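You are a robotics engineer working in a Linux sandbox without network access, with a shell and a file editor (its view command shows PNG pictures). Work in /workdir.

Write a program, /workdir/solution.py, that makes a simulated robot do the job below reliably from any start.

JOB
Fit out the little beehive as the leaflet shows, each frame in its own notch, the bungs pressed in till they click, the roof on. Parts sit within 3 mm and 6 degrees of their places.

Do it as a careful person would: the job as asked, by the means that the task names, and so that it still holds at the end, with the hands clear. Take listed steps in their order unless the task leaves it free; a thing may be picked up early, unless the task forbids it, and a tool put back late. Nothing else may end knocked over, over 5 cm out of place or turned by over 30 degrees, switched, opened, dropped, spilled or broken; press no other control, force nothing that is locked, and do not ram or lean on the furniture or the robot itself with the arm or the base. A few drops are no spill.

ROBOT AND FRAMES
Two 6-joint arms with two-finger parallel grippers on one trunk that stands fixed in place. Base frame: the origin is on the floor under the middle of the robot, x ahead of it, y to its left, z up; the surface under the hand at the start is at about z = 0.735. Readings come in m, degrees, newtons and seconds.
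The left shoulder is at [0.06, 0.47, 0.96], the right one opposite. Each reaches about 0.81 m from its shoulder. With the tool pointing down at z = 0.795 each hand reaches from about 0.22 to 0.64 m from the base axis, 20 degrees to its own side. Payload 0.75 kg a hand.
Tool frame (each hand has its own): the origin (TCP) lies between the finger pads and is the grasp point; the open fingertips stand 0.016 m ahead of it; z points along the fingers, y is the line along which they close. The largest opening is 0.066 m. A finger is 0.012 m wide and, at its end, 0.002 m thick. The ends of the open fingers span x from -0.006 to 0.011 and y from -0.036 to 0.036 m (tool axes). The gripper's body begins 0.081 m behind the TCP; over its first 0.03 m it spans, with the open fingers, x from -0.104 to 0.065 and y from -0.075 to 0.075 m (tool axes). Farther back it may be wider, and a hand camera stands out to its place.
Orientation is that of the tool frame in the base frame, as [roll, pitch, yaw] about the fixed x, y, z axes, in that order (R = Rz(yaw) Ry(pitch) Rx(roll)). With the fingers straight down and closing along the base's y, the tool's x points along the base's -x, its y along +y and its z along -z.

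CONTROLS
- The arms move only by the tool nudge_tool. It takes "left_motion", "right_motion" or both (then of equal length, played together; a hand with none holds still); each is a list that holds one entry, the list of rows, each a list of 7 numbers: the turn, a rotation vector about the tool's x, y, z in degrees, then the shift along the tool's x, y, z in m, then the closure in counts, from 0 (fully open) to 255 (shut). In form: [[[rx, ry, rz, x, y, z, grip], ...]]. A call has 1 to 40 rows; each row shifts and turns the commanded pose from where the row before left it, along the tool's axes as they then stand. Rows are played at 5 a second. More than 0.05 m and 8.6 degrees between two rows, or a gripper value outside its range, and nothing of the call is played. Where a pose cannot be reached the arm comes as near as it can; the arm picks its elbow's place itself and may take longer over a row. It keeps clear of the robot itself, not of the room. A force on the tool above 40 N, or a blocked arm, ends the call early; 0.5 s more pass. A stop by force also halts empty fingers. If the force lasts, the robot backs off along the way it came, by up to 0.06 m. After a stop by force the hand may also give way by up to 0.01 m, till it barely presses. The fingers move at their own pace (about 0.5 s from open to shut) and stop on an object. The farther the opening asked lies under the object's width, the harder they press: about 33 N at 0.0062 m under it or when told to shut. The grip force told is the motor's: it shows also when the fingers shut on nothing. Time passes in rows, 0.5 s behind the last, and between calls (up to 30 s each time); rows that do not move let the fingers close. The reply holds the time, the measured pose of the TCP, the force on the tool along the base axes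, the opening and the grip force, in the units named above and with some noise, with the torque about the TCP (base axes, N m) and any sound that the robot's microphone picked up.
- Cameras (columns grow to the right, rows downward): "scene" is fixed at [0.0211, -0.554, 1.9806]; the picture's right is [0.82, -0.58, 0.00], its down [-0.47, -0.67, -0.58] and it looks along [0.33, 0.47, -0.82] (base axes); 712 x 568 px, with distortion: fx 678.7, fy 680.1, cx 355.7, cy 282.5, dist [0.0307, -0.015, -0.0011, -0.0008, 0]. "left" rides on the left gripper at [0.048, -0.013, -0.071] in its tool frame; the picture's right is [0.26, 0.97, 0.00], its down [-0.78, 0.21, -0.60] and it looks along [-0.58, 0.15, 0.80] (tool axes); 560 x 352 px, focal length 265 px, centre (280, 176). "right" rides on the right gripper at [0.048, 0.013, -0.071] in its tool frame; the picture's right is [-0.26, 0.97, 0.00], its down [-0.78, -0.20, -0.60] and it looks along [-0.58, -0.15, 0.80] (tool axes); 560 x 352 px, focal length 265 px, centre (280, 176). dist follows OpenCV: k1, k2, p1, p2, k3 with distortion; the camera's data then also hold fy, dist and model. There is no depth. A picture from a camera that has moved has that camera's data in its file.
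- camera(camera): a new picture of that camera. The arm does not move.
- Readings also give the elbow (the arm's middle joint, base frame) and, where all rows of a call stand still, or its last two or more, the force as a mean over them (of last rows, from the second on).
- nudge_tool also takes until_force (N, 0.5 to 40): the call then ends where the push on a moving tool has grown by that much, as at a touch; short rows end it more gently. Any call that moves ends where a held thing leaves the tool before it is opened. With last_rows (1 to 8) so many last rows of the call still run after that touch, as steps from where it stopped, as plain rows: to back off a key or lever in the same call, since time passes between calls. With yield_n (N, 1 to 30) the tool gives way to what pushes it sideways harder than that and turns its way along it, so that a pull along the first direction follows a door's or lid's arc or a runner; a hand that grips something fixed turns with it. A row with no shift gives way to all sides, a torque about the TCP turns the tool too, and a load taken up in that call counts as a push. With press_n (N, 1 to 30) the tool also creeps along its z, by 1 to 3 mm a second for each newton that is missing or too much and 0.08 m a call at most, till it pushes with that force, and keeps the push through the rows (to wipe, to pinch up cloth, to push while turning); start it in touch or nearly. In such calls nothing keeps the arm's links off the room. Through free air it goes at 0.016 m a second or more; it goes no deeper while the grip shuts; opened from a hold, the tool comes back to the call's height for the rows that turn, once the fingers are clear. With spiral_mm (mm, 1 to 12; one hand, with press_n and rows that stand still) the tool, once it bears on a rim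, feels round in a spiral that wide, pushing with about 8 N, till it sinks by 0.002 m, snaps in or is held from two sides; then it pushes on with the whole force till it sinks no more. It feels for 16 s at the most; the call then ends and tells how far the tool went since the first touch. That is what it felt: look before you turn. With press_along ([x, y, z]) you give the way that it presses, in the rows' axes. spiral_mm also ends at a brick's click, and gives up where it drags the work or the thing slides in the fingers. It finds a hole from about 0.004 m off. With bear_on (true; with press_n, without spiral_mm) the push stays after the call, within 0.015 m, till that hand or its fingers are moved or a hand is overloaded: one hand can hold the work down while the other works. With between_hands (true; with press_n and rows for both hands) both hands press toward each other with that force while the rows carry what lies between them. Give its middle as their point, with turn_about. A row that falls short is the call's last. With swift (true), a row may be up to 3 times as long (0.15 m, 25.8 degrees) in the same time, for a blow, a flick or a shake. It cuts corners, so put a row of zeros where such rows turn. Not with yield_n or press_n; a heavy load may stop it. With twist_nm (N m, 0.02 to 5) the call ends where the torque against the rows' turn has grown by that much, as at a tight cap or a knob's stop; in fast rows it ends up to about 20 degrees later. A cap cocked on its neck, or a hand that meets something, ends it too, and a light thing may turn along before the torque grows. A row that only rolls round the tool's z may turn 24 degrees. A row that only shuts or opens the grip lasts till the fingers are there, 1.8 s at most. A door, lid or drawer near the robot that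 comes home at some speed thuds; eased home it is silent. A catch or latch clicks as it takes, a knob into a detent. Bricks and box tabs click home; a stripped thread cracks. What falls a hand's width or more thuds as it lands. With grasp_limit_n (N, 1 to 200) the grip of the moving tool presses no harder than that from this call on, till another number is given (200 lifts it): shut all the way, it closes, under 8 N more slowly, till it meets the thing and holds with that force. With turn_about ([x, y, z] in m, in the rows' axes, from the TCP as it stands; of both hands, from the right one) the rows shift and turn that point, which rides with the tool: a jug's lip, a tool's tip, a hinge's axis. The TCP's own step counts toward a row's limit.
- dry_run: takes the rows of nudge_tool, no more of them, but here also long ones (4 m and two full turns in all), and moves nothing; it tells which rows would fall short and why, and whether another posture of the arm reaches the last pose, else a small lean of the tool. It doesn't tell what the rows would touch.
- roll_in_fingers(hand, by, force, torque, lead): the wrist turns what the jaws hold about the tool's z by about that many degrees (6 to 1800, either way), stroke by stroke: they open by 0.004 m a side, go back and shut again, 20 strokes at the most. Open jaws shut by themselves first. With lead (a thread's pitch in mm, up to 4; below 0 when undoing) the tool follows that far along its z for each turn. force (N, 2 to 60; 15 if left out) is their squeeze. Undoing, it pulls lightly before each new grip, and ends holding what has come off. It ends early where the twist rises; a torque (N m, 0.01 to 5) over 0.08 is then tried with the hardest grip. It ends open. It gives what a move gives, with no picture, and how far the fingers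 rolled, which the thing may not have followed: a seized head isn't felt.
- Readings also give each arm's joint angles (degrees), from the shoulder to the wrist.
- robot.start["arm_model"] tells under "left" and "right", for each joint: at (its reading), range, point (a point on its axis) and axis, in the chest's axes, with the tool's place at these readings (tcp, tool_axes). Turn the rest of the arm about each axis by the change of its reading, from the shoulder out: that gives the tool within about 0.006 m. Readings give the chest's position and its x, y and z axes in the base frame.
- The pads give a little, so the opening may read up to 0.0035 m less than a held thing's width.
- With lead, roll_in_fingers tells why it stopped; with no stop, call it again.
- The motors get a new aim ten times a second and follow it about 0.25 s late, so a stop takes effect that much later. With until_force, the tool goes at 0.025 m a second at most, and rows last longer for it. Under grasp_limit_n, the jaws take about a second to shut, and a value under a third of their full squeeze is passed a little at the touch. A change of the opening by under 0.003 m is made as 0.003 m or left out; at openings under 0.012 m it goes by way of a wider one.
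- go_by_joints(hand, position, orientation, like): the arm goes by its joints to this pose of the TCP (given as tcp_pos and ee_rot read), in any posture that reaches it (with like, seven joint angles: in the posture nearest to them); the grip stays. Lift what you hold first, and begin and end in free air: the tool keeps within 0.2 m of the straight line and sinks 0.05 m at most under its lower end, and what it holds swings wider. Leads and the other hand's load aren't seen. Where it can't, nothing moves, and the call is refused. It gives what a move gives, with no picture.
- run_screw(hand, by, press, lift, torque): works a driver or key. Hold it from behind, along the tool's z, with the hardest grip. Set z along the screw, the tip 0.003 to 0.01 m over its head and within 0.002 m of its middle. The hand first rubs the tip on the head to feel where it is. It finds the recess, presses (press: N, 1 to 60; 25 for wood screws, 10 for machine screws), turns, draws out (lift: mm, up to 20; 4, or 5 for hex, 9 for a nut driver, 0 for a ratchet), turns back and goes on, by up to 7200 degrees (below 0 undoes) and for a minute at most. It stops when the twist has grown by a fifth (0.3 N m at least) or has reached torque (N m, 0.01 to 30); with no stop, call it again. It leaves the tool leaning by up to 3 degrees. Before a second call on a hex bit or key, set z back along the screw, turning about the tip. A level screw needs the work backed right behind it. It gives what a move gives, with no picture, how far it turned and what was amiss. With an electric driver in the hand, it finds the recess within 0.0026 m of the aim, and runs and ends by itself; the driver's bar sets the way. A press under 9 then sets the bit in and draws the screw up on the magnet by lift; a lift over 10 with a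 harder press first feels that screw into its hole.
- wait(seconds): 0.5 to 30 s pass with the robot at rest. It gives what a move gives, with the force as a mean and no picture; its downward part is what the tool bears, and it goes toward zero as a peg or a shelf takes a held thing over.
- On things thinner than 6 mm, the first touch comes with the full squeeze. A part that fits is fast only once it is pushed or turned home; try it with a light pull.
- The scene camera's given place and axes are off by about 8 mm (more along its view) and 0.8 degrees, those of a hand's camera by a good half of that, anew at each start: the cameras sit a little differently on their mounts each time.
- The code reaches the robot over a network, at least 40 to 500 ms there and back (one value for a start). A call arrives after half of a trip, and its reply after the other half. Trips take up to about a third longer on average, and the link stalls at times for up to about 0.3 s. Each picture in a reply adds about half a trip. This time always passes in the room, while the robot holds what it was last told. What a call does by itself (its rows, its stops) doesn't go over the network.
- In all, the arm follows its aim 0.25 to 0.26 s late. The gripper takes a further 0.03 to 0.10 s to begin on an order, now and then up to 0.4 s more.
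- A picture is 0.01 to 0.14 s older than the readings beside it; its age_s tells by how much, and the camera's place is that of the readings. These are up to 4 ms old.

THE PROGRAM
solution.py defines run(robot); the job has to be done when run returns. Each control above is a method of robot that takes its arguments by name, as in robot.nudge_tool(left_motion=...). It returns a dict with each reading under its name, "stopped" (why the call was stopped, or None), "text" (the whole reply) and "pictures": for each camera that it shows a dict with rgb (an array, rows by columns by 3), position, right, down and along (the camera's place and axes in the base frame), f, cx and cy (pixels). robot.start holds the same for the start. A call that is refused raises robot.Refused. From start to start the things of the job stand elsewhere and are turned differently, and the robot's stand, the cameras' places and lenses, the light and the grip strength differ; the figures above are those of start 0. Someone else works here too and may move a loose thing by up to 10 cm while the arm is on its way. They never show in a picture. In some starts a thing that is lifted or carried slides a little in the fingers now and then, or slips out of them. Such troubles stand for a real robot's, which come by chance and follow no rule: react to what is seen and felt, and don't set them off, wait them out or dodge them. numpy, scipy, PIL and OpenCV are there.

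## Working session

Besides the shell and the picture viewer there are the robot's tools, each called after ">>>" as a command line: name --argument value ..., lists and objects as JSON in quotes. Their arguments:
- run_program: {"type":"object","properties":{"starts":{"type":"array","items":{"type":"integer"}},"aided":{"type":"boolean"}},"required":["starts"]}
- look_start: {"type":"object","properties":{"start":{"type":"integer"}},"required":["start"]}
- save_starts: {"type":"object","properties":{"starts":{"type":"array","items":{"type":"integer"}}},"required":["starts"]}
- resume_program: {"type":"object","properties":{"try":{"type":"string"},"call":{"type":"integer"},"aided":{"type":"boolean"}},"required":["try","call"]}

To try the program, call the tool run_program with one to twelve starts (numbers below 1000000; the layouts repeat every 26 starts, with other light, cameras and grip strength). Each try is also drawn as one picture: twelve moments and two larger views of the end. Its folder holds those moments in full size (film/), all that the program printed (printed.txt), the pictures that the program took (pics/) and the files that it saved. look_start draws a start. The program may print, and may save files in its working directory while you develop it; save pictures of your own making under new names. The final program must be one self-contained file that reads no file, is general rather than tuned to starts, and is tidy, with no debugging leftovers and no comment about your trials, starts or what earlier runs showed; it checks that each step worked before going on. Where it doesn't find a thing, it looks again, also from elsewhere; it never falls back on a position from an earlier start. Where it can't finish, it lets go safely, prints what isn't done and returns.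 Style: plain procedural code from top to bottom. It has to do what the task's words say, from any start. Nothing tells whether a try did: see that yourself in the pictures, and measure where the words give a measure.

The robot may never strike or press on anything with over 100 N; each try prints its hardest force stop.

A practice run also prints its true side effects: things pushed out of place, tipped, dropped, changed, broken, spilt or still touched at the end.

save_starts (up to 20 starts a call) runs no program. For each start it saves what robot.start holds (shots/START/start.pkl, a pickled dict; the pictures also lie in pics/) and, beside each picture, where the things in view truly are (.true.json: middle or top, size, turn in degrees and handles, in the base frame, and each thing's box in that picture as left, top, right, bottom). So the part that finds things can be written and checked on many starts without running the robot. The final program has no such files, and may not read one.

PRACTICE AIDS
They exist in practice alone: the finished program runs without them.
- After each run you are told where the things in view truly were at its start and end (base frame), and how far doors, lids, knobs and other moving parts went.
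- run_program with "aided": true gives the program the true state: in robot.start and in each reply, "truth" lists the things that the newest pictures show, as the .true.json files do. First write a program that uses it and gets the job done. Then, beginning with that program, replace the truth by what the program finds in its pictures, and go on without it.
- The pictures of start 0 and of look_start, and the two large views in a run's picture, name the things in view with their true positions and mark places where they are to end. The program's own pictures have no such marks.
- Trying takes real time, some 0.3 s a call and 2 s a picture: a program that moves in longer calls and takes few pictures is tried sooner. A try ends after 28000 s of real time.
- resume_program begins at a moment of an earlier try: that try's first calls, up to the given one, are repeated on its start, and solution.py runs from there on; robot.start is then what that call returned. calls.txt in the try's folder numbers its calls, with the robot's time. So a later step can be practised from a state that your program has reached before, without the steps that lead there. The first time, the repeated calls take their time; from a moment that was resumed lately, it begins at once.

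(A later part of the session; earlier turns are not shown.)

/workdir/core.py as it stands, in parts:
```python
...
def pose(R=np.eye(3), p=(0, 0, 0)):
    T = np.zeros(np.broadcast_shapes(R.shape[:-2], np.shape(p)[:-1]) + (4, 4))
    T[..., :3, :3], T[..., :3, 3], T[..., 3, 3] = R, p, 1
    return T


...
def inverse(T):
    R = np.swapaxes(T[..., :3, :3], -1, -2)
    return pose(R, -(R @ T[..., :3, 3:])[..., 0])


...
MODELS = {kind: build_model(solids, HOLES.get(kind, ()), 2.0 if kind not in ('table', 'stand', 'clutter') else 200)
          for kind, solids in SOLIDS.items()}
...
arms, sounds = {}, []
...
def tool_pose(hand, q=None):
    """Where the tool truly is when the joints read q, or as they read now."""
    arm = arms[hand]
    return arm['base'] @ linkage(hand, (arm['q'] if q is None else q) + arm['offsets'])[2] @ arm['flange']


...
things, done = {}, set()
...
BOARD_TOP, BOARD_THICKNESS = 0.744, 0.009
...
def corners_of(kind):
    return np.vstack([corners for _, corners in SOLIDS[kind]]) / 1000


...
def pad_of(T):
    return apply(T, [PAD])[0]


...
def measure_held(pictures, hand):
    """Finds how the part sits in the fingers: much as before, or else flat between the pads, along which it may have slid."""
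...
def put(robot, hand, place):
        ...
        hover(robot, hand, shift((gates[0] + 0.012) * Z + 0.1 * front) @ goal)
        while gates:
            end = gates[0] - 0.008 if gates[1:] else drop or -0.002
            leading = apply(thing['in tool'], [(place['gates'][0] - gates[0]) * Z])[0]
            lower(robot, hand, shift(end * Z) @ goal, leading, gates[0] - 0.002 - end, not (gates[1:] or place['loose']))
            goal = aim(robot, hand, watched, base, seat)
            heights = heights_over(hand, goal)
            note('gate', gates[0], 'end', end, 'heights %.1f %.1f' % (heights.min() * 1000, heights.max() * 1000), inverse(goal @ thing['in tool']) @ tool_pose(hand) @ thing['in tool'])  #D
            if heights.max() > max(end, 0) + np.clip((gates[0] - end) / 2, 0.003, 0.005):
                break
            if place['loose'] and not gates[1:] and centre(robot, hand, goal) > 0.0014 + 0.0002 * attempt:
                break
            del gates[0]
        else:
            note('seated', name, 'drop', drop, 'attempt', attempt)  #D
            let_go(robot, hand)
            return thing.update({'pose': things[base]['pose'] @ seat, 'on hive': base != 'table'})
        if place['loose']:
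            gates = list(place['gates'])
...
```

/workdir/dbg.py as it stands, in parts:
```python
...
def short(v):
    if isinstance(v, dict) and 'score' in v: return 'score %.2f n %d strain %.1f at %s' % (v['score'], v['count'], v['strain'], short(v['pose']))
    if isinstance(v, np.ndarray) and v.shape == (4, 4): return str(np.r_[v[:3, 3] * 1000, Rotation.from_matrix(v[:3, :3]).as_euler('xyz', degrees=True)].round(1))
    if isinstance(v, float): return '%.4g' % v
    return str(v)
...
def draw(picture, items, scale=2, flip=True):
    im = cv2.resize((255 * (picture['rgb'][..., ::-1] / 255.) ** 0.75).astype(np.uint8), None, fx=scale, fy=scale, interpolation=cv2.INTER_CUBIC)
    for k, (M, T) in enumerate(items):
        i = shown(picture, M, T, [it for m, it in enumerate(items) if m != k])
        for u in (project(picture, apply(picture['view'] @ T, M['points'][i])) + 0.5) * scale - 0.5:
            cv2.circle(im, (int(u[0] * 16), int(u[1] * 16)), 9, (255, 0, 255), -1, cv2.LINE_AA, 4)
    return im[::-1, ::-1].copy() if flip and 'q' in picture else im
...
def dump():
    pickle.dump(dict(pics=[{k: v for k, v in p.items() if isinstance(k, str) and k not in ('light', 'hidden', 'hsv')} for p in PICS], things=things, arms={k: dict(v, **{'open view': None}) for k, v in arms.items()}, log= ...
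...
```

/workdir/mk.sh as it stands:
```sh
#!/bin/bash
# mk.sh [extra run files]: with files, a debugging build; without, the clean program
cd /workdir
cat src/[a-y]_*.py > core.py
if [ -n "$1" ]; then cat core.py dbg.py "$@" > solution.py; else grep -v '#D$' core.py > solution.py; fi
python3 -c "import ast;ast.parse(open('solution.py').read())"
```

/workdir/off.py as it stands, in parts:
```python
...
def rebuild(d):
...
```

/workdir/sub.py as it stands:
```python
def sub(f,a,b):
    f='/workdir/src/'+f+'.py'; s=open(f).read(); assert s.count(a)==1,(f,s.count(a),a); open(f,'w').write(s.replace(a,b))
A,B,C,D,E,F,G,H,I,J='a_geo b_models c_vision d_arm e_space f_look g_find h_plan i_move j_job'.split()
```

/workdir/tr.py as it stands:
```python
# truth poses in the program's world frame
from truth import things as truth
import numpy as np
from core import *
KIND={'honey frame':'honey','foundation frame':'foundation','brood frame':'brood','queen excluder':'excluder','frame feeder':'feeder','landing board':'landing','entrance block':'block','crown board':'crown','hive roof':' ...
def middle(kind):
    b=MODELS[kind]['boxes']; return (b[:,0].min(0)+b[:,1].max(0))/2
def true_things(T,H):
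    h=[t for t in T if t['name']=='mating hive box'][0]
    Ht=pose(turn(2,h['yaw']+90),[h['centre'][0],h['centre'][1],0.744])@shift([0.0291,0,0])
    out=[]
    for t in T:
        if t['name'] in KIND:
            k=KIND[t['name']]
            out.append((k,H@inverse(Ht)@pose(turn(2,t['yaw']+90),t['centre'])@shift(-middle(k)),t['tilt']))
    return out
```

```bash
cd /workdir && cat src/h_plan.py; sed -n 60,135p runs/054_start177/calls.txt | cut -c1-200
```

```text
# ---------------------------------------------------------------- choosing grasps and ways

PAD = np.array([0.0032, 0, 0.012])
ABOVE = 0.014
ALONG_BAR = range(-36, 37, 6)
# For each kind: the axis that the fingers close along, the width there, and the points for the pads' middle.
GRIPS = {'block': [(1, 26, [-3, -1.5, 0, 1.5, 3], [0], [38]), (1, 50, [0], [0], [20]), (0, 12, [0], [0], [24, 34])],
         'landing': [(1, 36, [-14.5], [0], [14.5, 15.5]), (0, 10, [-14.5], [-8, 0, 8], [14.5, 15.5])],
         'excluder': [(1, 10, ALONG_BAR, [0], [81, 83.5]), (2, 10.5, [56.5], [-2, 2], [81.75])],
         'feeder': [(1, 14, ALONG_BAR, [0], [80, 81.5]), (2, 10.7, [55.5], [-2, 2], [78.65])],
         'crown': [(1, 14, ALONG_BAR, [0], [19, 21, 23])],
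         'roof': [(0, 16, [0], ALONG_BAR, [47, 50, 53])],
         'bung': [(1, 28, [0], [0], [15])],
         **{kind: [(1, 18, ALONG_BAR, [0], [76, 78.5]), (2, 11, [54.5], [-3, 3], [76.5])] for kind in FRAMES}}
grasp_lists = {}


def grasps_of(kind):
    """The poses of the tool on a part, with the width held and a cost for holding it off its middle or by its edge."""
    if kind not in grasp_lists:
        lists = []
        for axis, width, *ranges in GRIPS[kind]:
            x, y, z, angle, flip = np.array(list(itertools.product(*ranges, range(0, 360, 5), (0, 180)))).T
            across = (turn(2, 90), np.eye(3), turn(0, 90))[axis]
            G = pose(across @ turn(1, angle) @ turn(2, flip), np.c_[x, y, z] / 1000) @ shift(-PAD)
            fit = (flip == 0) | (kind == 'landing' or axis == 2)
            points, pad = hand_points(width / 1000 + 0.004)
            fit[fit] = (distance_to(MODELS[kind], apply(G[fit], points), 0.01) - pad).min(1) > 0.001
            lists.append((G[fit], np.full(fit.sum(), width / 1000), ((x * x + y * y) / 18 ** 2 + (z - z.min()) / 4)[fit]))
        grasp_lists[kind] = [np.concatenate(column) for column in zip(*lists)]
    return grasp_lists[kind]


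def berth(base, T, gates, lead=0.0, drops=(0.0,), loose=False):
    """A place for a part on the thing base. On its way in, it passes narrow mouths at the heights gates, and it comes
    from lead in front of the place. It may be let go at the heights drops. A loose place does not centre the part."""
    return dict(base=base, pose=T, gates=gates, lead=lead, drops=np.array(drops), loose=loose)


def notch(number, kind):
    bar = SOLIDS[kind][0][1][:, 2].min()
    seat = shift(np.array([0, NOTCHES[number][0], 100.2 - bar]) / 1000)
    return berth('hive', seat, (0.117 - seat[2, 3], 0.1 - seat[2, 3], 0.0168), drops=(0, 0.004, 0.007, 0.01))


def berth_pose(place):
    return things[place['base']]['pose'] @ place['pose']


def way_out(name):
    """How high a part has to be lifted till it is clear of what surrounds it."""
    heights = np.arange(0.02, 0.125, 0.005)
    room = room_around(apply(shift(Z * heights[:, None]) @ things[name]['pose'], model_of(name)['points'][::3]), 0, (name,))
    return heights[np.argmax(room > 0.006)]


def backed(P):
    """The tool's pose before it comes down to P, and after it has left."""
    return shift(0.03 * Z - 0.025 * P[..., :3, 2]) @ P


def reach_costs(hand, P, lifted, caution):
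    """Joint angles for the tool's poses P, and a cost that is infinite where the way to them is out of reach.
    Caution (0 to 1) leaves a margin for a part that sits otherwise in the fingers than planned."""
    q = joints_for(hand, np.stack([P, lifted, backed(P)]))
    room = np.minimum(joint_room(q) - 3 * caution, q[..., 2] - 21 - 12 * caution).min(0)
    sight = P[..., 2, :3] @ arms[hand]['camera'][:3, 2]
    cost = 3 * (1 + sight) + 8 / np.maximum(room + 3, 3) + 20 / q[0, ..., 4].clip(1)
    smooth, level = np.ptp(q, axis=0).max(-1) < 60 - 15 * caution, np.abs(P[..., 2, 1]) < 0.72
    return q[0], np.where((room > 0) & smooth & level, cost, np.inf)


def hand_room(name, P, width):
    """The room round the hand, opened so far, while it comes down to each of the tool's poses P."""
    points, pad = hand_points(width)
    room = np.concatenate([room_around(apply(P[first:first + 300], points), pad, (name,), 0.008)
                           for first in range(0, len(P), 300)])
    for higher in (shift(0.012 * Z) @ P, backed(P)):
        near = room > -0.002
        room[near] = np.minimum(room[near], room_around(apply(higher[near], points), pad, (name,), 0.008))
    return room


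def room_costs(name, P, widths, cost, caution):
    """Adds to the finite costs for want of room."""
    for width in np.unique(widths):
        chosen = np.isfinite(cost) & (widths == width)
        if chosen.any():
            room = hand_room(name, P[chosen], width) + 0.0015 - 0.003 * caution
            cost[chosen] += np.where(room > 0, 0.004 / (room.clip(0) + 0.0015), np.inf)
    return cost


def taking(hand, name, T, G, widths, height, caution, roughly=False):
    """For each likeness of the part at T and each grasp: the tool's pose, the joint angles and the cost of taking it."""
    P = (T @ likenesses(things[name]['kind']))[:, None] @ G
    q, cost = reach_costs(hand, P, shift(height * Z) @ P, 0.6 * caution)
    return P, q, cost if roughly else room_costs(name, P, widths + 0.007, cost, 0.6)


def putting(hand, name, place, G, widths, caution, roughly=False):
    """The same for putting it in a place, with the heights at which it is let go as a further, first axis."""
    T = berth_pose(place)
    P = (T @ likenesses(things[name]['kind']))[:, None] @ G
    lifted = shift((place['gates'][0] + ABOVE) * Z - place['lead'] * T[:3, 0]) @ P
    P = shift(place['drops'][:, None, None, None] * Z) @ P
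    q, cost = reach_costs(hand, P, np.broadcast_to(lifted, P.shape), caution)
    cost += (place['drops'] - place['drops'][0])[:, None, None] / 0.006
    return P, q, cost if roughly else room_costs(name, P, widths + 0.003, cost, caution)


def table_places(name, rests):
    """Free spots of the table for a part that rests in one of these ways."""
    kind, count = things[name]['kind'], 3000
    x, y = random.uniform(0.22, 0.5, count), random.uniform(-0.4, 0.4, count) * random.uniform(0.2, 1, count)
    spots = ground(np.c_[x, y], name)
    R = turn(2, random.uniform(0, 360, count)) @ random.choice(rests, count)
    poses = np.array([resting(kind, *pair) for pair in zip(R, spots)])
    level = np.ptp(ground(apply(poses, MODELS[kind]['outline']).reshape(-1, 3), name)[:, 2].reshape(count, -1), axis=1) < 0.001
    points, on_board = apply(poses, surface_points(SOLIDS[kind], 20)), spots[:, 2] > BOARD_TOP - 0.001
    room = np.where(on_board, room_around(points, 0, (name, 'table', 'board')), room_around(points, 0, (name, 'table')))
    free = level & (spots[:, 2] < BOARD_TOP + 0.001) & (room > 0.015)
    return [berth('table', inverse(things['table']['pose']) @ T, (0.006,)) for T in poses[free][:120]]


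def spare_places(name):
    """Places where a part can wait for a new grip: on the table, or in a free notch for the one that cannot stand."""
    kind, upside_down = things[name]['kind'], things[name]['pose'][2, 2] < -0.5
    if kind != 'excluder':
        return table_places(name, [R for R, _ in RESTS[kind][:2 if kind == 'block' or upside_down else 1]])
    places, points = [notch(number, kind) for number in range(len(NOTCHES))], model_of(name)['points']
    return [place for place in places if room_around(apply(berth_pose(place), points)[None], 0, (name, 'hive'))[0] > 0.004]


def leaning(degrees):
    """Leans the tool about its pads, toward one finger."""
    return shift(PAD) @ pose(turn(0, degrees)) @ shift(-PAD)


def moves_of(name, home, caution, lean):
    """Moves that bring a part home or to a place on the way there, or with no home given just lift it, each with its cost."""
    T, height = things[name]['pose'], way_out(name)
    G, widths, costs = grasps_of(things[name]['kind'])
    takes = {hand: taking(hand, name, T, G @ leaning(lean), widths, height, caution) for hand in HANDS}

    def best_move(hand, place, roughly=False):
        _, q, cost = takes[hand]
        k = np.flatnonzero(np.isfinite(cost.min(0)))
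        total = costs[k] + cost[:, None, k]
        if place:
            _, end_q, end_cost = putting(hand, name, place, G[k], widths[k], caution, roughly)
            total = total + end_cost.min(0) + np.abs(q[:, None, k] - end_q[0])[..., 3:].sum(-1) / 200
        if not np.isfinite(total).any():
            return np.inf, None
        like, _, best = np.unravel_index(total.argmin(), total.shape)
        grasp = likenesses(things[name]['kind'])[like] @ G[k[best]]
        return total.min(), dict(hand=hand, grasp=grasp, lean=leaning(lean), width=widths[k[best]], place=place)

    def onward(hand, place, roughly=False):
        k = np.flatnonzero(np.isfinite(ends[hand]))
        cost = taking(hand, name, berth_pose(place), G[k], widths[k], place['gates'][0] + ABOVE, caution, roughly)[2]
        return (ends[hand][k] + cost).min(initial=np.inf)

    moves = [best_move(hand, home) for hand in HANDS]
    if home and min(cost for cost, _ in moves) > 12 and any(np.isfinite(cost).any() for _, _, cost in takes.values()):
        ends = {hand: costs + putting(hand, name, home, G, widths, caution)[2].min((0, 1)) for hand in HANDS}
        places = spare_places(name)
        rough = [min(best_move(hand, place, True)[0] for hand in HANDS) + min(onward(hand, place, True) for hand in HANDS)
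                 for place in places]
        for number in np.argsort(rough)[:min(15, np.isfinite(rough).sum())]:
            cost, move = min((best_move(hand, places[number]) for hand in HANDS), key=lambda one: one[0])
            moves.append((cost + min(onward(hand, places[number]) for hand in HANDS) + 2, move))
    return moves


def plan_move(name, home):
    """The next move of a part: the hand, its grasp and lean, the width held, and the place to bring it to."""
    choices = (1, [0]), (0.6, [0]), (0.6, [5, -5]), (0.6, [10, -10]), (0.3, [0, 15, -15])
    for place, (caution, leans) in itertools.product((home, None), choices):
        cost, move = min((one for lean in leans for one in moves_of(name, place, caution, lean)), key=lambda one: one[0])
        if np.isfinite(cost):
            note('PLAN', name, move['hand'], cost, (caution, leans[0]), things[name]['pose'] @ move['grasp'], move['place'] is home)  #D
            return move
    raise Trouble('neither hand can get at the %s' % name)


def plan_hand_over(hand, home):
    """Joint angles that hold the part upright in the air, and a grasp on it there for the other hand, with the width held."""
    name, other = arms[hand]['held'], OTHER[hand]
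    G, widths, costs = grasps_of(things[name]['kind'])
    ends = costs + np.minimum(putting(other, name, home, G, widths, 1)[2].min((0, 1)), 30)
    T = pose(turn(2, random.uniform(0, 360, 1500)), random.uniform([0.26, -0.2, 0.86], [0.5, 0.2, 1.02], (1500, 3)))
    P = T @ inverse(things[name]['in tool'])
    q = joints_for(hand, np.stack([P, P @ shift(-0.05 * Z)]))
    good = np.flatnonzero((joint_room(q).min(0) > 10) & (np.ptp(q, axis=0).max(-1) < 35))[:200]
    options = []
    for k in good[room_around(*arm_points(hand, q[0, good])) > 0.04][:60] if len(good) else ():
        _, taking_q, cost = taking(other, name, T[k], G, widths, 0.02, 1, True)
        like, grasp = np.unravel_index(np.argsort(cost + ends, None)[:300:3], cost.shape)
        own = arm_points(other, taking_q[like, grasp], widths.max() + 0.022)
        gap = np.minimum(arm_gap(*own, *arm_points(hand, q[:, k], 0.04)), room_around(*own, (name,)))
        total = np.where(gap > 0.015, cost[like, grasp] + ends[grasp] + 0.1 / gap.clip(0.015), np.inf)
        like, grasp = like[total.argmin()], grasp[total.argmin()]
        options.append((total.min(), q[0, k], likenesses(things[name]['kind'])[like] @ G[grasp], widths[grasp]))
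    cost, *plan = min(options, key=lambda option: option[0], default=[np.inf])
    note('HAND OVER', len(good), len(options), cost, *plan)  #D
    return plan if np.isfinite(cost) else None


def leaflet():
    """The leaflet's steps in their order, each with its parts, and each part with its kind and its place."""
    frames = [('honey', 4), ('foundation', 3), ('brood', 2), ('foundation', 1), ('honey', 0)]
    return [[('entrance block', 'block', berth('hive', shift([-0.07255, 0, 0.0218]), (0.018,), lead=0.012)),
             ('landing board', 'landing', berth('hive', shift([-0.1055, 0, 0.0118]), (0.013,), lead=0.012))],
            [('frame %d' % (number + 1), kind, notch(number, kind)) for kind, number in frames],
            [('queen excluder', 'excluder', notch(5, 'excluder')), ('feeder', 'feeder', notch(6, 'feeder'))],
            [('crown board', 'crown', berth('hive', shift([0, 0, 0.1128]), (0.0045,)))],
            [(name, 'bung', berth('crown board', shift([0, y, 0.0036]), (0.012,), drops=(0.004,)))
             for name, y in (('first bung', 0.0695), ('second bung', -0.0695))],
            [('roof', 'roof', berth('hive', shift([0, 0, 0.1098]), (0.033, 0.009), drops=(0.0018,), loose=True))]]


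60 267.1 s camera
61 271.8 s nudge_tool
62 272.1 s camera
63 274.7 s nudge_tool
64 275.6 s nudge_tool
65 276.6 s nudge_tool
66 277.5 s nudge_tool
67 278.4 s nudge_tool
68 279.6 s nudge_tool
69 281.5 s nudge_tool
70 281.7 s camera
71 288.1 s nudge_tool
72 288.4 s camera
73 290.4 s nudge_tool
74 291.3 s nudge_tool
75 292.4 s nudge_tool
76 293.4 s nudge_tool
77 294.3 s nudge_tool
78 295.2 s nudge_tool
79 295.4 s camera
80 297.1 s nudge_tool
81 297.4 s camera
82 299.2 s nudge_tool
83 300.3 s nudge_tool
84 301.2 s nudge_tool
85 302.1 s nudge_tool
86 303.2 s nudge_tool
87 304.1 s nudge_tool
88 305.0 s nudge_tool
89 305.2 s camera
90 306.8 s nudge_tool
91 307.1 s camera
92 308.9 s nudge_tool
93 309.8 s nudge_tool
94 310.7 s nudge_tool
95 311.6 s nudge_tool
96 312.5 s nudge_tool
97 313.4 s nudge_tool
98 314.5 s nudge_tool
99 314.7 s camera
100 316.5 s nudge_tool
101 316.8 s camera
102 318.6 s nudge_tool
103 319.6 s nudge_tool
104 320.5 s nudge_tool
105 321.5 s nudge_tool
106 322.4 s nudge_tool
107 323.5 s nudge_tool
108 324.4 s nudge_tool
109 325.4 s nudge_tool
110 325.6 s camera
111 327.4 s nudge_tool
112 327.6 s camera
113 329.5 s nudge_tool
114 330.4 s nudge_tool
115 331.4 s nudge_tool
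116 332.3 s nudge_tool
117 333.2 s nudge_tool
118 334.1 s nudge_tool
119 335.1 s nudge_tool
120 335.3 s camera
121 337.1 s nudge_tool
122 337.3 s camera
123 339.1 s nudge_tool
124 340.0 s nudge_tool
125 340.9 s nudge_tool
126 341.8 s nudge_tool
127 342.7 s nudge_tool
128 343.7 s nudge_tool
129 344.6 s nudge_tool
130 345.5 s nudge_tool
131 345.7 s camera
132 347.5 s nudge_tool
133 349.2 s wait
134 353.2 s nudge_tool
135 353.4 s camera
```

```bash
cd /workdir && (timeout 300 python t51.py roof 037_start23 "'teal': (0, 180, 0, 0.6)=>'teal': (183, 43, 0.05, 1)"; cat runs/054_start177/printed.txt; ls runs/054_start177 runs/054_start177/pics | head -30)
```

```text
037_start23 roof 9s NOT FOUND | good ['0.52 n1493 t0.93 up1.0'] bad ['0.43 n1483 t0.96 up1.0']
Trying again: the entrance block does not go into its place.
Trying again: the entrance block does not go into its place.
Trying again: the entrance block does not go into its place.
Trying again: the entrance block does not go into its place.
Trying again: the entrance block does not go into its place.
Trying again: the entrance block does not go into its place.
Trying again: the entrance block does not go into its place.
Trying again: the entrance block does not go into its place.
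Trying again: the entrance block does not go into its place.
Trying again: the frame 3 does not go into its place.
The hive is fitted out.
runs/054_start177:
calls.txt
film
film.png
pics
printed.txt
solution.py

runs/054_start177/pics:
000_left.json
000_left.png
000_right.json
000_right.png
000_scene.json
000_scene.png
005_scene.json
005_scene.png
009_left.json
009_left.png
013_left.json
013_left.png
016_left.json
016_left.png
019_left.json
019_left.png
022_left.json
022_left.png
025_left.json
025_left.png
031_right.json
```

```bash
cd /workdir && cat > t98.py <<'E'
exec(open('core.py').read()); exec(open('dbg.py').read()); exec(open('off.py').read())
note=lambda *a:None
first,cams,get=rebuild('runs/054_start177')
print(cams[:45])
print('table',things['table']['pose'][:3,3],'board',things['board']['pose'][:3,3],BOARD_TOP)
np.set_printoptions(precision=4,suppress=True)
for c in cams[21:45]:
    p=get(c,0.025)
    if 'q' in p:
        P=tool_pose(p['camera'],p['q']); print(c,p['camera'],pad_of(P),P[:3,2],P[:3,1],p['q'].round(1))
pickle.dump((arms,things),open('v/s177.pkl','wb'))
E
timeout 550 python t98.py; cat dbg.py | head -70
```

```text
left True 6
right True 6
[3, 6, 9, 11, 13, 15, 17, 21, 23, 25, 27, 29, 31, 35, 37, 39, 41, 45, 48, 50, 52, 55, 57, 60, 62, 70, 72, 79, 81, 89, 91, 99, 101, 110, 112, 120, 122, 131, 135, 143, 145, 154, 156, 164, 166]
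table [0.57 0.05 0.74] board [0.57 0.05 0.74] 0.744
55 left [0.5593 0.433  0.9542] [ 0.4434  0.3582 -0.8217] [0.8397 0.1546 0.5205] [ 15.8  13.5  98.1 -38.3  53.3 -40.6]
57 left [0.5241 0.2942 0.9581] [ 0.2874  0.3648 -0.8856] [0.4747 0.7488 0.4625] [ 32.7  22.7  80.5 -31.3  76.9   6.9]
60 right [ 0.4964 -0.3121  0.9119] [-0.3557 -0.45   -0.8191] [-0.8071  0.5898  0.0264] [ 28.4  49.   46.3 -14.6 117.3 -24.2]
62 right [ 0.4865 -0.37    0.833 ] [-0.2309 -0.471  -0.8514] [-0.8872  0.4612 -0.0145] [ 25.1  40.6  76.5 -19.1  89.3 -27.8]
70 right [ 0.4827 -0.3811  0.8033] [-0.228  -0.47   -0.8527] [-0.8898  0.4562 -0.0135] [ 24.2  42.   80.3 -19.6  83.9 -27.2]
72 right [ 0.3555 -0.1235  0.7921] [ 0.1212 -0.4898 -0.8633] [-0.9699 -0.2434  0.002 ] [ 61.6  48.7  68.7 -19.8  86.7 -32.5]
79 right [ 0.3564 -0.1252  0.7777] [ 0.1279 -0.4839 -0.8657] [-0.9695 -0.2449 -0.0064] [ 61.5  49.6  69.9 -20.1  84.2 -31.7]
81 right [ 0.3566 -0.1246  0.7874] [ 0.1297 -0.483  -0.8659] [-0.9696 -0.2446 -0.0087] [ 61.6  48.6  69.7 -20.1  85.2 -32. ]
89 right [ 0.3567 -0.125   0.7773] [ 0.1302 -0.4881 -0.863 ] [-0.9694 -0.2455 -0.0075] [ 61.6  49.9  69.6 -20.3  84.5 -31.6]
91 right [ 0.3569 -0.1251  0.787 ] [ 0.1298 -0.4896 -0.8623] [-0.9694 -0.2452 -0.0067] [ 61.6  48.9  69.4 -20.3  85.7 -32. ]
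99 right [ 0.3569 -0.1249  0.7772] [ 0.1281 -0.4814 -0.8671] [-0.9702 -0.2423 -0.0088] [ 61.5  49.6  69.9 -20.   84.  -31.5]
101 right [ 0.3576 -0.1248  0.7871] [ 0.1288 -0.4848 -0.8651] [-0.9713 -0.2376 -0.0114] [ 61.5  48.8  69.5 -20.1  85.4 -31.6]
110 right [ 0.3588 -0.1237  0.7772] [ 0.128  -0.4815 -0.867 ] [-0.9702 -0.2421 -0.0088] [ 61.4  50.   69.1 -20.1  84.4 -31.8]
112 right [ 0.3595 -0.1229  0.7882] [ 0.1279 -0.4834 -0.866 ] [-0.9708 -0.2395 -0.0097] [ 61.4  49.1  68.5 -20.1  85.9 -32.1]
120 right [ 0.3555 -0.1246  0.7775] [ 0.1181 -0.4766 -0.8712] [-0.97   -0.243   0.0014] [ 61.4  49.4  70.  -19.4  84.  -32.1]
122 right [ 0.3564 -0.1243  0.789 ] [ 0.1219 -0.4769 -0.8705] [-0.9704 -0.2413 -0.0037] [ 61.4  48.3  69.8 -19.6  85.2 -32.2]
131 right [ 0.3548 -0.1249  0.7774] [ 0.125  -0.475  -0.8711] [-0.9692 -0.2464 -0.0048] [ 61.6  49.1  70.6 -19.7  83.5 -31.8]
135 right [ 0.3518 -0.1959  0.7933] [ 0.1567 -0.4682 -0.8696] [-0.9505 -0.3107 -0.004 ] [ 58.3  36.3  92.8 -23.3  72.9 -33.8]
143 right [ 0.3518 -0.1977  0.7772] [ 0.1607 -0.4586 -0.874 ] [-0.9478 -0.3189 -0.0069] [ 58.2  37.6  94.  -23.7  69.9 -33.3]
145 right [ 0.3518 -0.1966  0.7872] [ 0.1591 -0.4577 -0.8747] [-0.9477 -0.3191 -0.0054] [ 58.2  36.5  93.6 -23.4  71.2 -34. ]
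154 right [ 0.3519 -0.1974  0.7774] [ 0.1558 -0.467  -0.8704] [-0.9502 -0.3115 -0.0029] [ 58.2  38.   93.3 -23.6  70.8 -33.1]
156 right [ 0.3524 -0.1973  0.7877] [ 0.1586 -0.4637 -0.8717] [-0.9507 -0.31   -0.0081] [ 58.2  36.6  93.4 -23.5  71.7 -33.4]
164 right [ 0.3522 -0.1982  0.7772] [ 0.1605 -0.463  -0.8717] [-0.9487 -0.3161 -0.0068] [ 58.2  37.7  93.8 -23.8  70.2 -33.1]
166 right [ 0.3528 -0.1973  0.7859] [ 0.1594 -0.4646 -0.8711] [-0.9494 -0.314  -0.0062] [ 58.2  36.9  93.3 -23.6  71.5 -33.6]
# ---- debugging aids (not in the final program)
import pickle, time, os
np.set_printoptions(precision=2, suppress=True, linewidth=220)
LOG = []
def short(v):
    if isinstance(v, dict) and 'score' in v: return 'score %.2f n %d strain %.1f at %s' % (v['score'], v['count'], v['strain'], short(v['pose']))
    if isinstance(v, np.ndarray) and v.shape == (4, 4): return str(np.r_[v[:3, 3] * 1000, Rotation.from_matrix(v[:3, :3]).as_euler('xyz', degrees=True)].round(1))
    if isinstance(v, float): return '%.4g' % v
    return str(v)
CLOCK = {'t': 0, 'calls': 0}
def say(*a):
    with open('notes.txt', 'a') as f: print(*a, file=f)
def note(*a): say('[%d %.0fs]' % (CLOCK['calls'], CLOCK['t']), *map(short, a))
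def draw(picture, items, scale=2, flip=True):
    im = cv2.resize((255 * (picture['rgb'][..., ::-1] / 255.) ** 0.75).astype(np.uint8), None, fx=scale, fy=scale, interpolation=cv2.INTER_CUBIC)
    for k, (M, T) in enumerate(items):
        i = shown(picture, M, T, [it for m, it in enumerate(items) if m != k])
        for u in (project(picture, apply(picture['view'] @ T, M['points'][i])) + 0.5) * scale - 0.5:
            cv2.circle(im, (int(u[0] * 16), int(u[1] * 16)), 9, (255, 0, 255), -1, cv2.LINE_AA, 4)
    return im[::-1, ::-1].copy() if flip and 'q' in picture else im
PICS = []
class Spy:
    def __init__(s, robot): s.robot, s.start, s.Refused = robot, robot.start, robot.Refused
    def __getattr__(s, name):
        def call(**k):
            r = getattr(s.robot, name)(**k); CLOCK['calls'] += 1; CLOCK['t'] = r.get('t', CLOCK['t']); CLOCK['last'] = r
            if name == 'nudge_tool': LOG.append(dict(call=CLOCK['calls'], k=k, r={a: b for a, b in r.items() if a not in ('pictures', 'truth')}, before={h: (a['q'].copy(), a['command'].copy()) for h, a in arms.items()}))
            if r.get('truth'): CLOCK['truth'] = r['truth']
            if r.get('stopped') or 'short' in r.get('text', ''): note('STOP', r.get('stopped'), [l for l in r['text'].split('\n') if 'short' in l])
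            return r
        return call
_photograph = photograph
def photograph(robot, camera):
    p = _photograph(robot, camera); p['camera'] = camera; p['call'] = CLOCK['calls']; p['truth'] = CLOCK['last'].get('truth')
    p['things'] = {k: dict(v) for k, v in things.items()}; p['arms'] = {k: dict(v, **{'open view': None}) for k, v in arms.items()}; p['tag'] = CLOCK.get('tag')
    PICS.append({k: v for k, v in p.items() if k not in ('light', 'hidden', 'hsv')}); return p
def dump():
    pickle.dump(dict(pics=[{k: v for k, v in p.items() if isinstance(k, str) and k not in ('light', 'hidden', 'hsv')} for p in PICS], things=things, arms={k: dict(v, **{'open view': None}) for k, v in arms.items()}, log=LOG), open('log.pkl', 'wb'))
def load(path):
    D = pickle.load(open(path, 'rb')); things.clear(); things.update(D['things']); arms.clear(); arms.update(D['arms'])
    if len(D['pics']) < 20: D['pics'] = [ready(p) for p in D['pics']]
    return D
def ready(p):
    p = dict(develop(p), view=p['view']); a = p['arms']
    if 'q' in p:
        p['hidden'] = mask_of(p, finger_solids(p['width']), inverse(a[p['camera']]['camera'] @ p['view']))
    keep = dict(arms); arms.update(a)
    for h in HANDS:
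        if h != p['camera'] and (a[h]['held'] or p['camera'] == 'scene'): p['hidden'] |= mask_of(p, finger_solids(a[h]['width']) + HAND_BODY, tool_pose(h))
    arms.update(keep)
    return p
def restore(p):
    things.clear(); things.update({k: dict(v) for k, v in p['things'].items()}); arms.clear(); arms.update({k: dict(v) for k, v in p['arms'].items()})
TRACE = []
def trace():
    say('   lower', ' | '.join('%.1f %.1f %.1f r%.1f o%.0f f%.0f' % tuple(t) for t in (TRACE if len(TRACE) < 9 else TRACE[:2] + TRACE[-6:])), '(%d)' % len(TRACE)); TRACE.clear()
def checkpoint():
    slim = {h: dict(a, **{'open view': {k: v for k, v in a['open view'].items() if k in ('f', 'cx', 'cy', 'hidden', 'rgb')}}) for h, a in arms.items()}
    pickle.dump(dict(things=things, arms=slim, scene=scene, done=done), open('ck%d.pkl' % CLOCK['calls'], 'wb')); note('CHECKPOINT')
def resume(path):
    D = pickle.load(open(path, 'rb')); things.update(D['things']); arms.update(D['arms']); scene.update(D['scene']); done.update(D.get('done', ())); CLOCK['calls'] = int(path.split('ck')[-1][:-4])
def homes(): return sum(leaflet(), [])
```

```bash
cd /workdir && cat > t99.py <<'E'
exec(open('core.py').read()); exec(open('dbg.py').read()); exec(open('off.py').read())
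say=lambda *a:None
first,cams,get=rebuild('runs/054_start177')
say=print
things.pop('clutter',None)
print(corners_of('table').min(0),corners_of('table').max(0),corners_of('board').min(0),corners_of('board').max(0))
name='entrance block'; hand='right'
p=get(70,0.024); P=tool_pose(hand,p['q']); y=P[:3,1]*[1,1,0]; y/=np.linalg.norm(y)
T=pose(np.c_[np.cross(y,Z),y,Z],pad_of(P)-0.038*Z); grasp=inverse(T)@P
things[name].update({'in tool':inverse(grasp),'grasp':grasp,'width':.026,'on hive':False,'pose':T}); arms[hand]['held']=name
ims=[]
for c in (70,72,79,81,89,91,99,101,110):
    p=get(c,0.024); measure_held([p],hand); T=tool_pose(hand)@things[name]['in tool']; print(c,short(T))
    ims.append(draw(p,[(MODELS['block'],T)],2)[100:560,330:830])
cv2.imwrite('v/a.png',np.vstack([np.hstack(ims[:3]),np.hstack(ims[3:6])]))
E
timeout 550 python t99.py
```

```text
left True 6
right True 6
[-2.  -2.  -0.5] [ 2.    2.   -0.01] [-0.17 -0.44 -0.01] [0.15 0.44 0.  ]
[0 0s] held entrance block 1 score 0.71 n 53 [-0.1  0.1  1.6 -0.2 -1.   0.2] width 24.0 SLID
70 [ 482.6 -381.1  764.     0.1   -1.    62.7]
[0 0s] held entrance block 1 score 0.48 n 54 [ 0.4 -0.2  0.2  0.  -0.2  0. ] width 24.0 
72 [ 355.  -123.1  752.8    0.9   -2.4  103.8]
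[0 0s] held entrance block 1 score 0.61 n 52 [-0.3  0.1 -1.1  0.1  1.6 -0.1] width 24.0 SLID
79 [ 356.1 -124.9  739.2    0.4   -1.1  104.1]
[0 0s] held entrance block 1 score 0.70 n 53 [-0.  -0.1 -0.1  0.   0.2  0. ] width 24.0 
81 [ 356.5 -124.3  749.     0.2   -0.9  104. ]
[0 0s] held entrance block 1 score 0.59 n 53 [ 0.   0.  -0.   0.   0.2 -0. ] width 24.0 
89 [ 356.7 -125.1  738.9    0.3   -0.3  104.1]
[0 0s] held entrance block 1 score 0.68 n 54 [-0.  -0.  -0.  -0.   0.2 -0. ] width 24.0 
91 [ 356.9 -125.4  748.6    0.4   -0.   104.1]
[0 0s] held entrance block 1 score 0.60 n 53 [ 0.1  0.  -0.  -0.   0.2 -0. ] width 24.0 
99 [ 356.9 -125.   738.9    0.3   -0.4  103.9]
[0 0s] held entrance block 1 score 0.68 n 54 [-0.  -0.  -0.  -0.   0.2  0. ] width 24.0 
101 [ 357.8 -125.1  748.9    0.1    0.   103.6]
[0 0s] held entrance block 1 score 0.57 n 54 [ 0.1 -0.  -0.   0.   0.2  0. ] width 24.0 
110 [ 358.9 -124.1  739.     0.3   -0.   103.9]
```

```bash
cd /workdir && python - <<'E'
from sub import *
sub(I,"""            if heights.max() > max(end, 0) + np.clip((gates[0] - end) / 2, 0.003, 0.005):
                break
""","""            allowed = 0.005 + 0.002 * attempt if base == 'table' else np.clip((gates[0] - end) / 2, 0.003, 0.005)
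            if heights.max() > max(end, 0) + allowed:
                break
""")
E
cat xr.py; cat ev.py; ./mk.sh xr.py; df -h /workdir | tail -1; du -sh runs
```

```text
_run = run
def run(robot):
    try: _run(Spy(robot))
    finally: dump()
# per-run summary: troubles, attempts, own misses and (aided) true misses
import sys,re,glob,pickle,os,numpy as np
np.set_printoptions(precision=1,suppress=True,linewidth=220)
PL={'entrance block':[(-72.55,0,788)],'landing board':[(-105,0,765.6)],'honey frame':[(0,97,814.2),(0,-39,814.2)],'foundation frame':[(0,63,814.2),(0,-5,814.2)],'brood frame':[(0,29,814.2)],'queen excluder':[(0,-66,811.2)],'frame feeder':[(0,-95,812.9)],'crown board':[(0,0,871.8)],'feed hole bung':[(0,69.5,871),(0,-69.5,871)],'hive roof':[(0,0,883)]}
for d in sorted(sum((glob.glob('runs/'+a+'*') for a in sys.argv[1:]),[])):
    L=open(d+'/notes.txt').read().split('\n')
    print('==',d,L[-2][:14])
    print('  attempts',' '.join('%s:%s'%(re.search(r'seated (.*) drop',l).group(1).replace(' ','')[:7],l.split()[-1]) for l in L if ' seated ' in l),'| presses',sum('] press' in l for l in L))
    for l in L:
        if re.search('TROUBLE|STOP|GONE|NOT FOUND|HIVE MOVED',l): print('  ',l[:130])
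    M={}
    for l in L:
        m=re.search(r'MISS (.*) \[(.*)\] (.*)',l)
        if m: M[m.group(1)]=(np.array(m.group(2).split(),float),float(m.group(3)))
    print('  own ',' '.join('%s %.1f/%.0f'%(k.replace(' ','')[:7],np.linalg.norm(v[0]),v[1]) for k,v in M.items() if 'bung' not in k))
    if not os.path.exists(d+'/log.pkl'): continue
    last={}
    for p in pickle.load(open(d+'/log.pkl','rb'))['pics']:
        h=[t for t in p['truth'] or [] if t['name']=='mating hive box']
        if not h: continue
        a=np.radians(h[0]['yaw']+90); R=np.array([[np.cos(a),np.sin(a),0],[-np.sin(a),np.cos(a),0],[0,0,1]])
        for t in p['truth']:
            for k,place in enumerate(PL.get(t['name'],[])):
                e=R@(np.array(t['centre'])-[*h[0]['centre'][:2],0])*1000-[29.1,0,0]-place
                if np.linalg.norm(e)<15: last[t['name'][:7]+str(k)]=(e,t['tilt'],(t['yaw']-h[0]['yaw']+90)%180-90)
    if last: print('  true',' '.join('%s %.1f/%d/%d'%(k,np.linalg.norm(e),t,y*('feed h' not in k))+(str(e) if np.linalg.norm(e)>2.2 else '') for k,(e,t,y) in last.items()))
/dev/vda        252G   14G   68G  17% /
12G	runs
```

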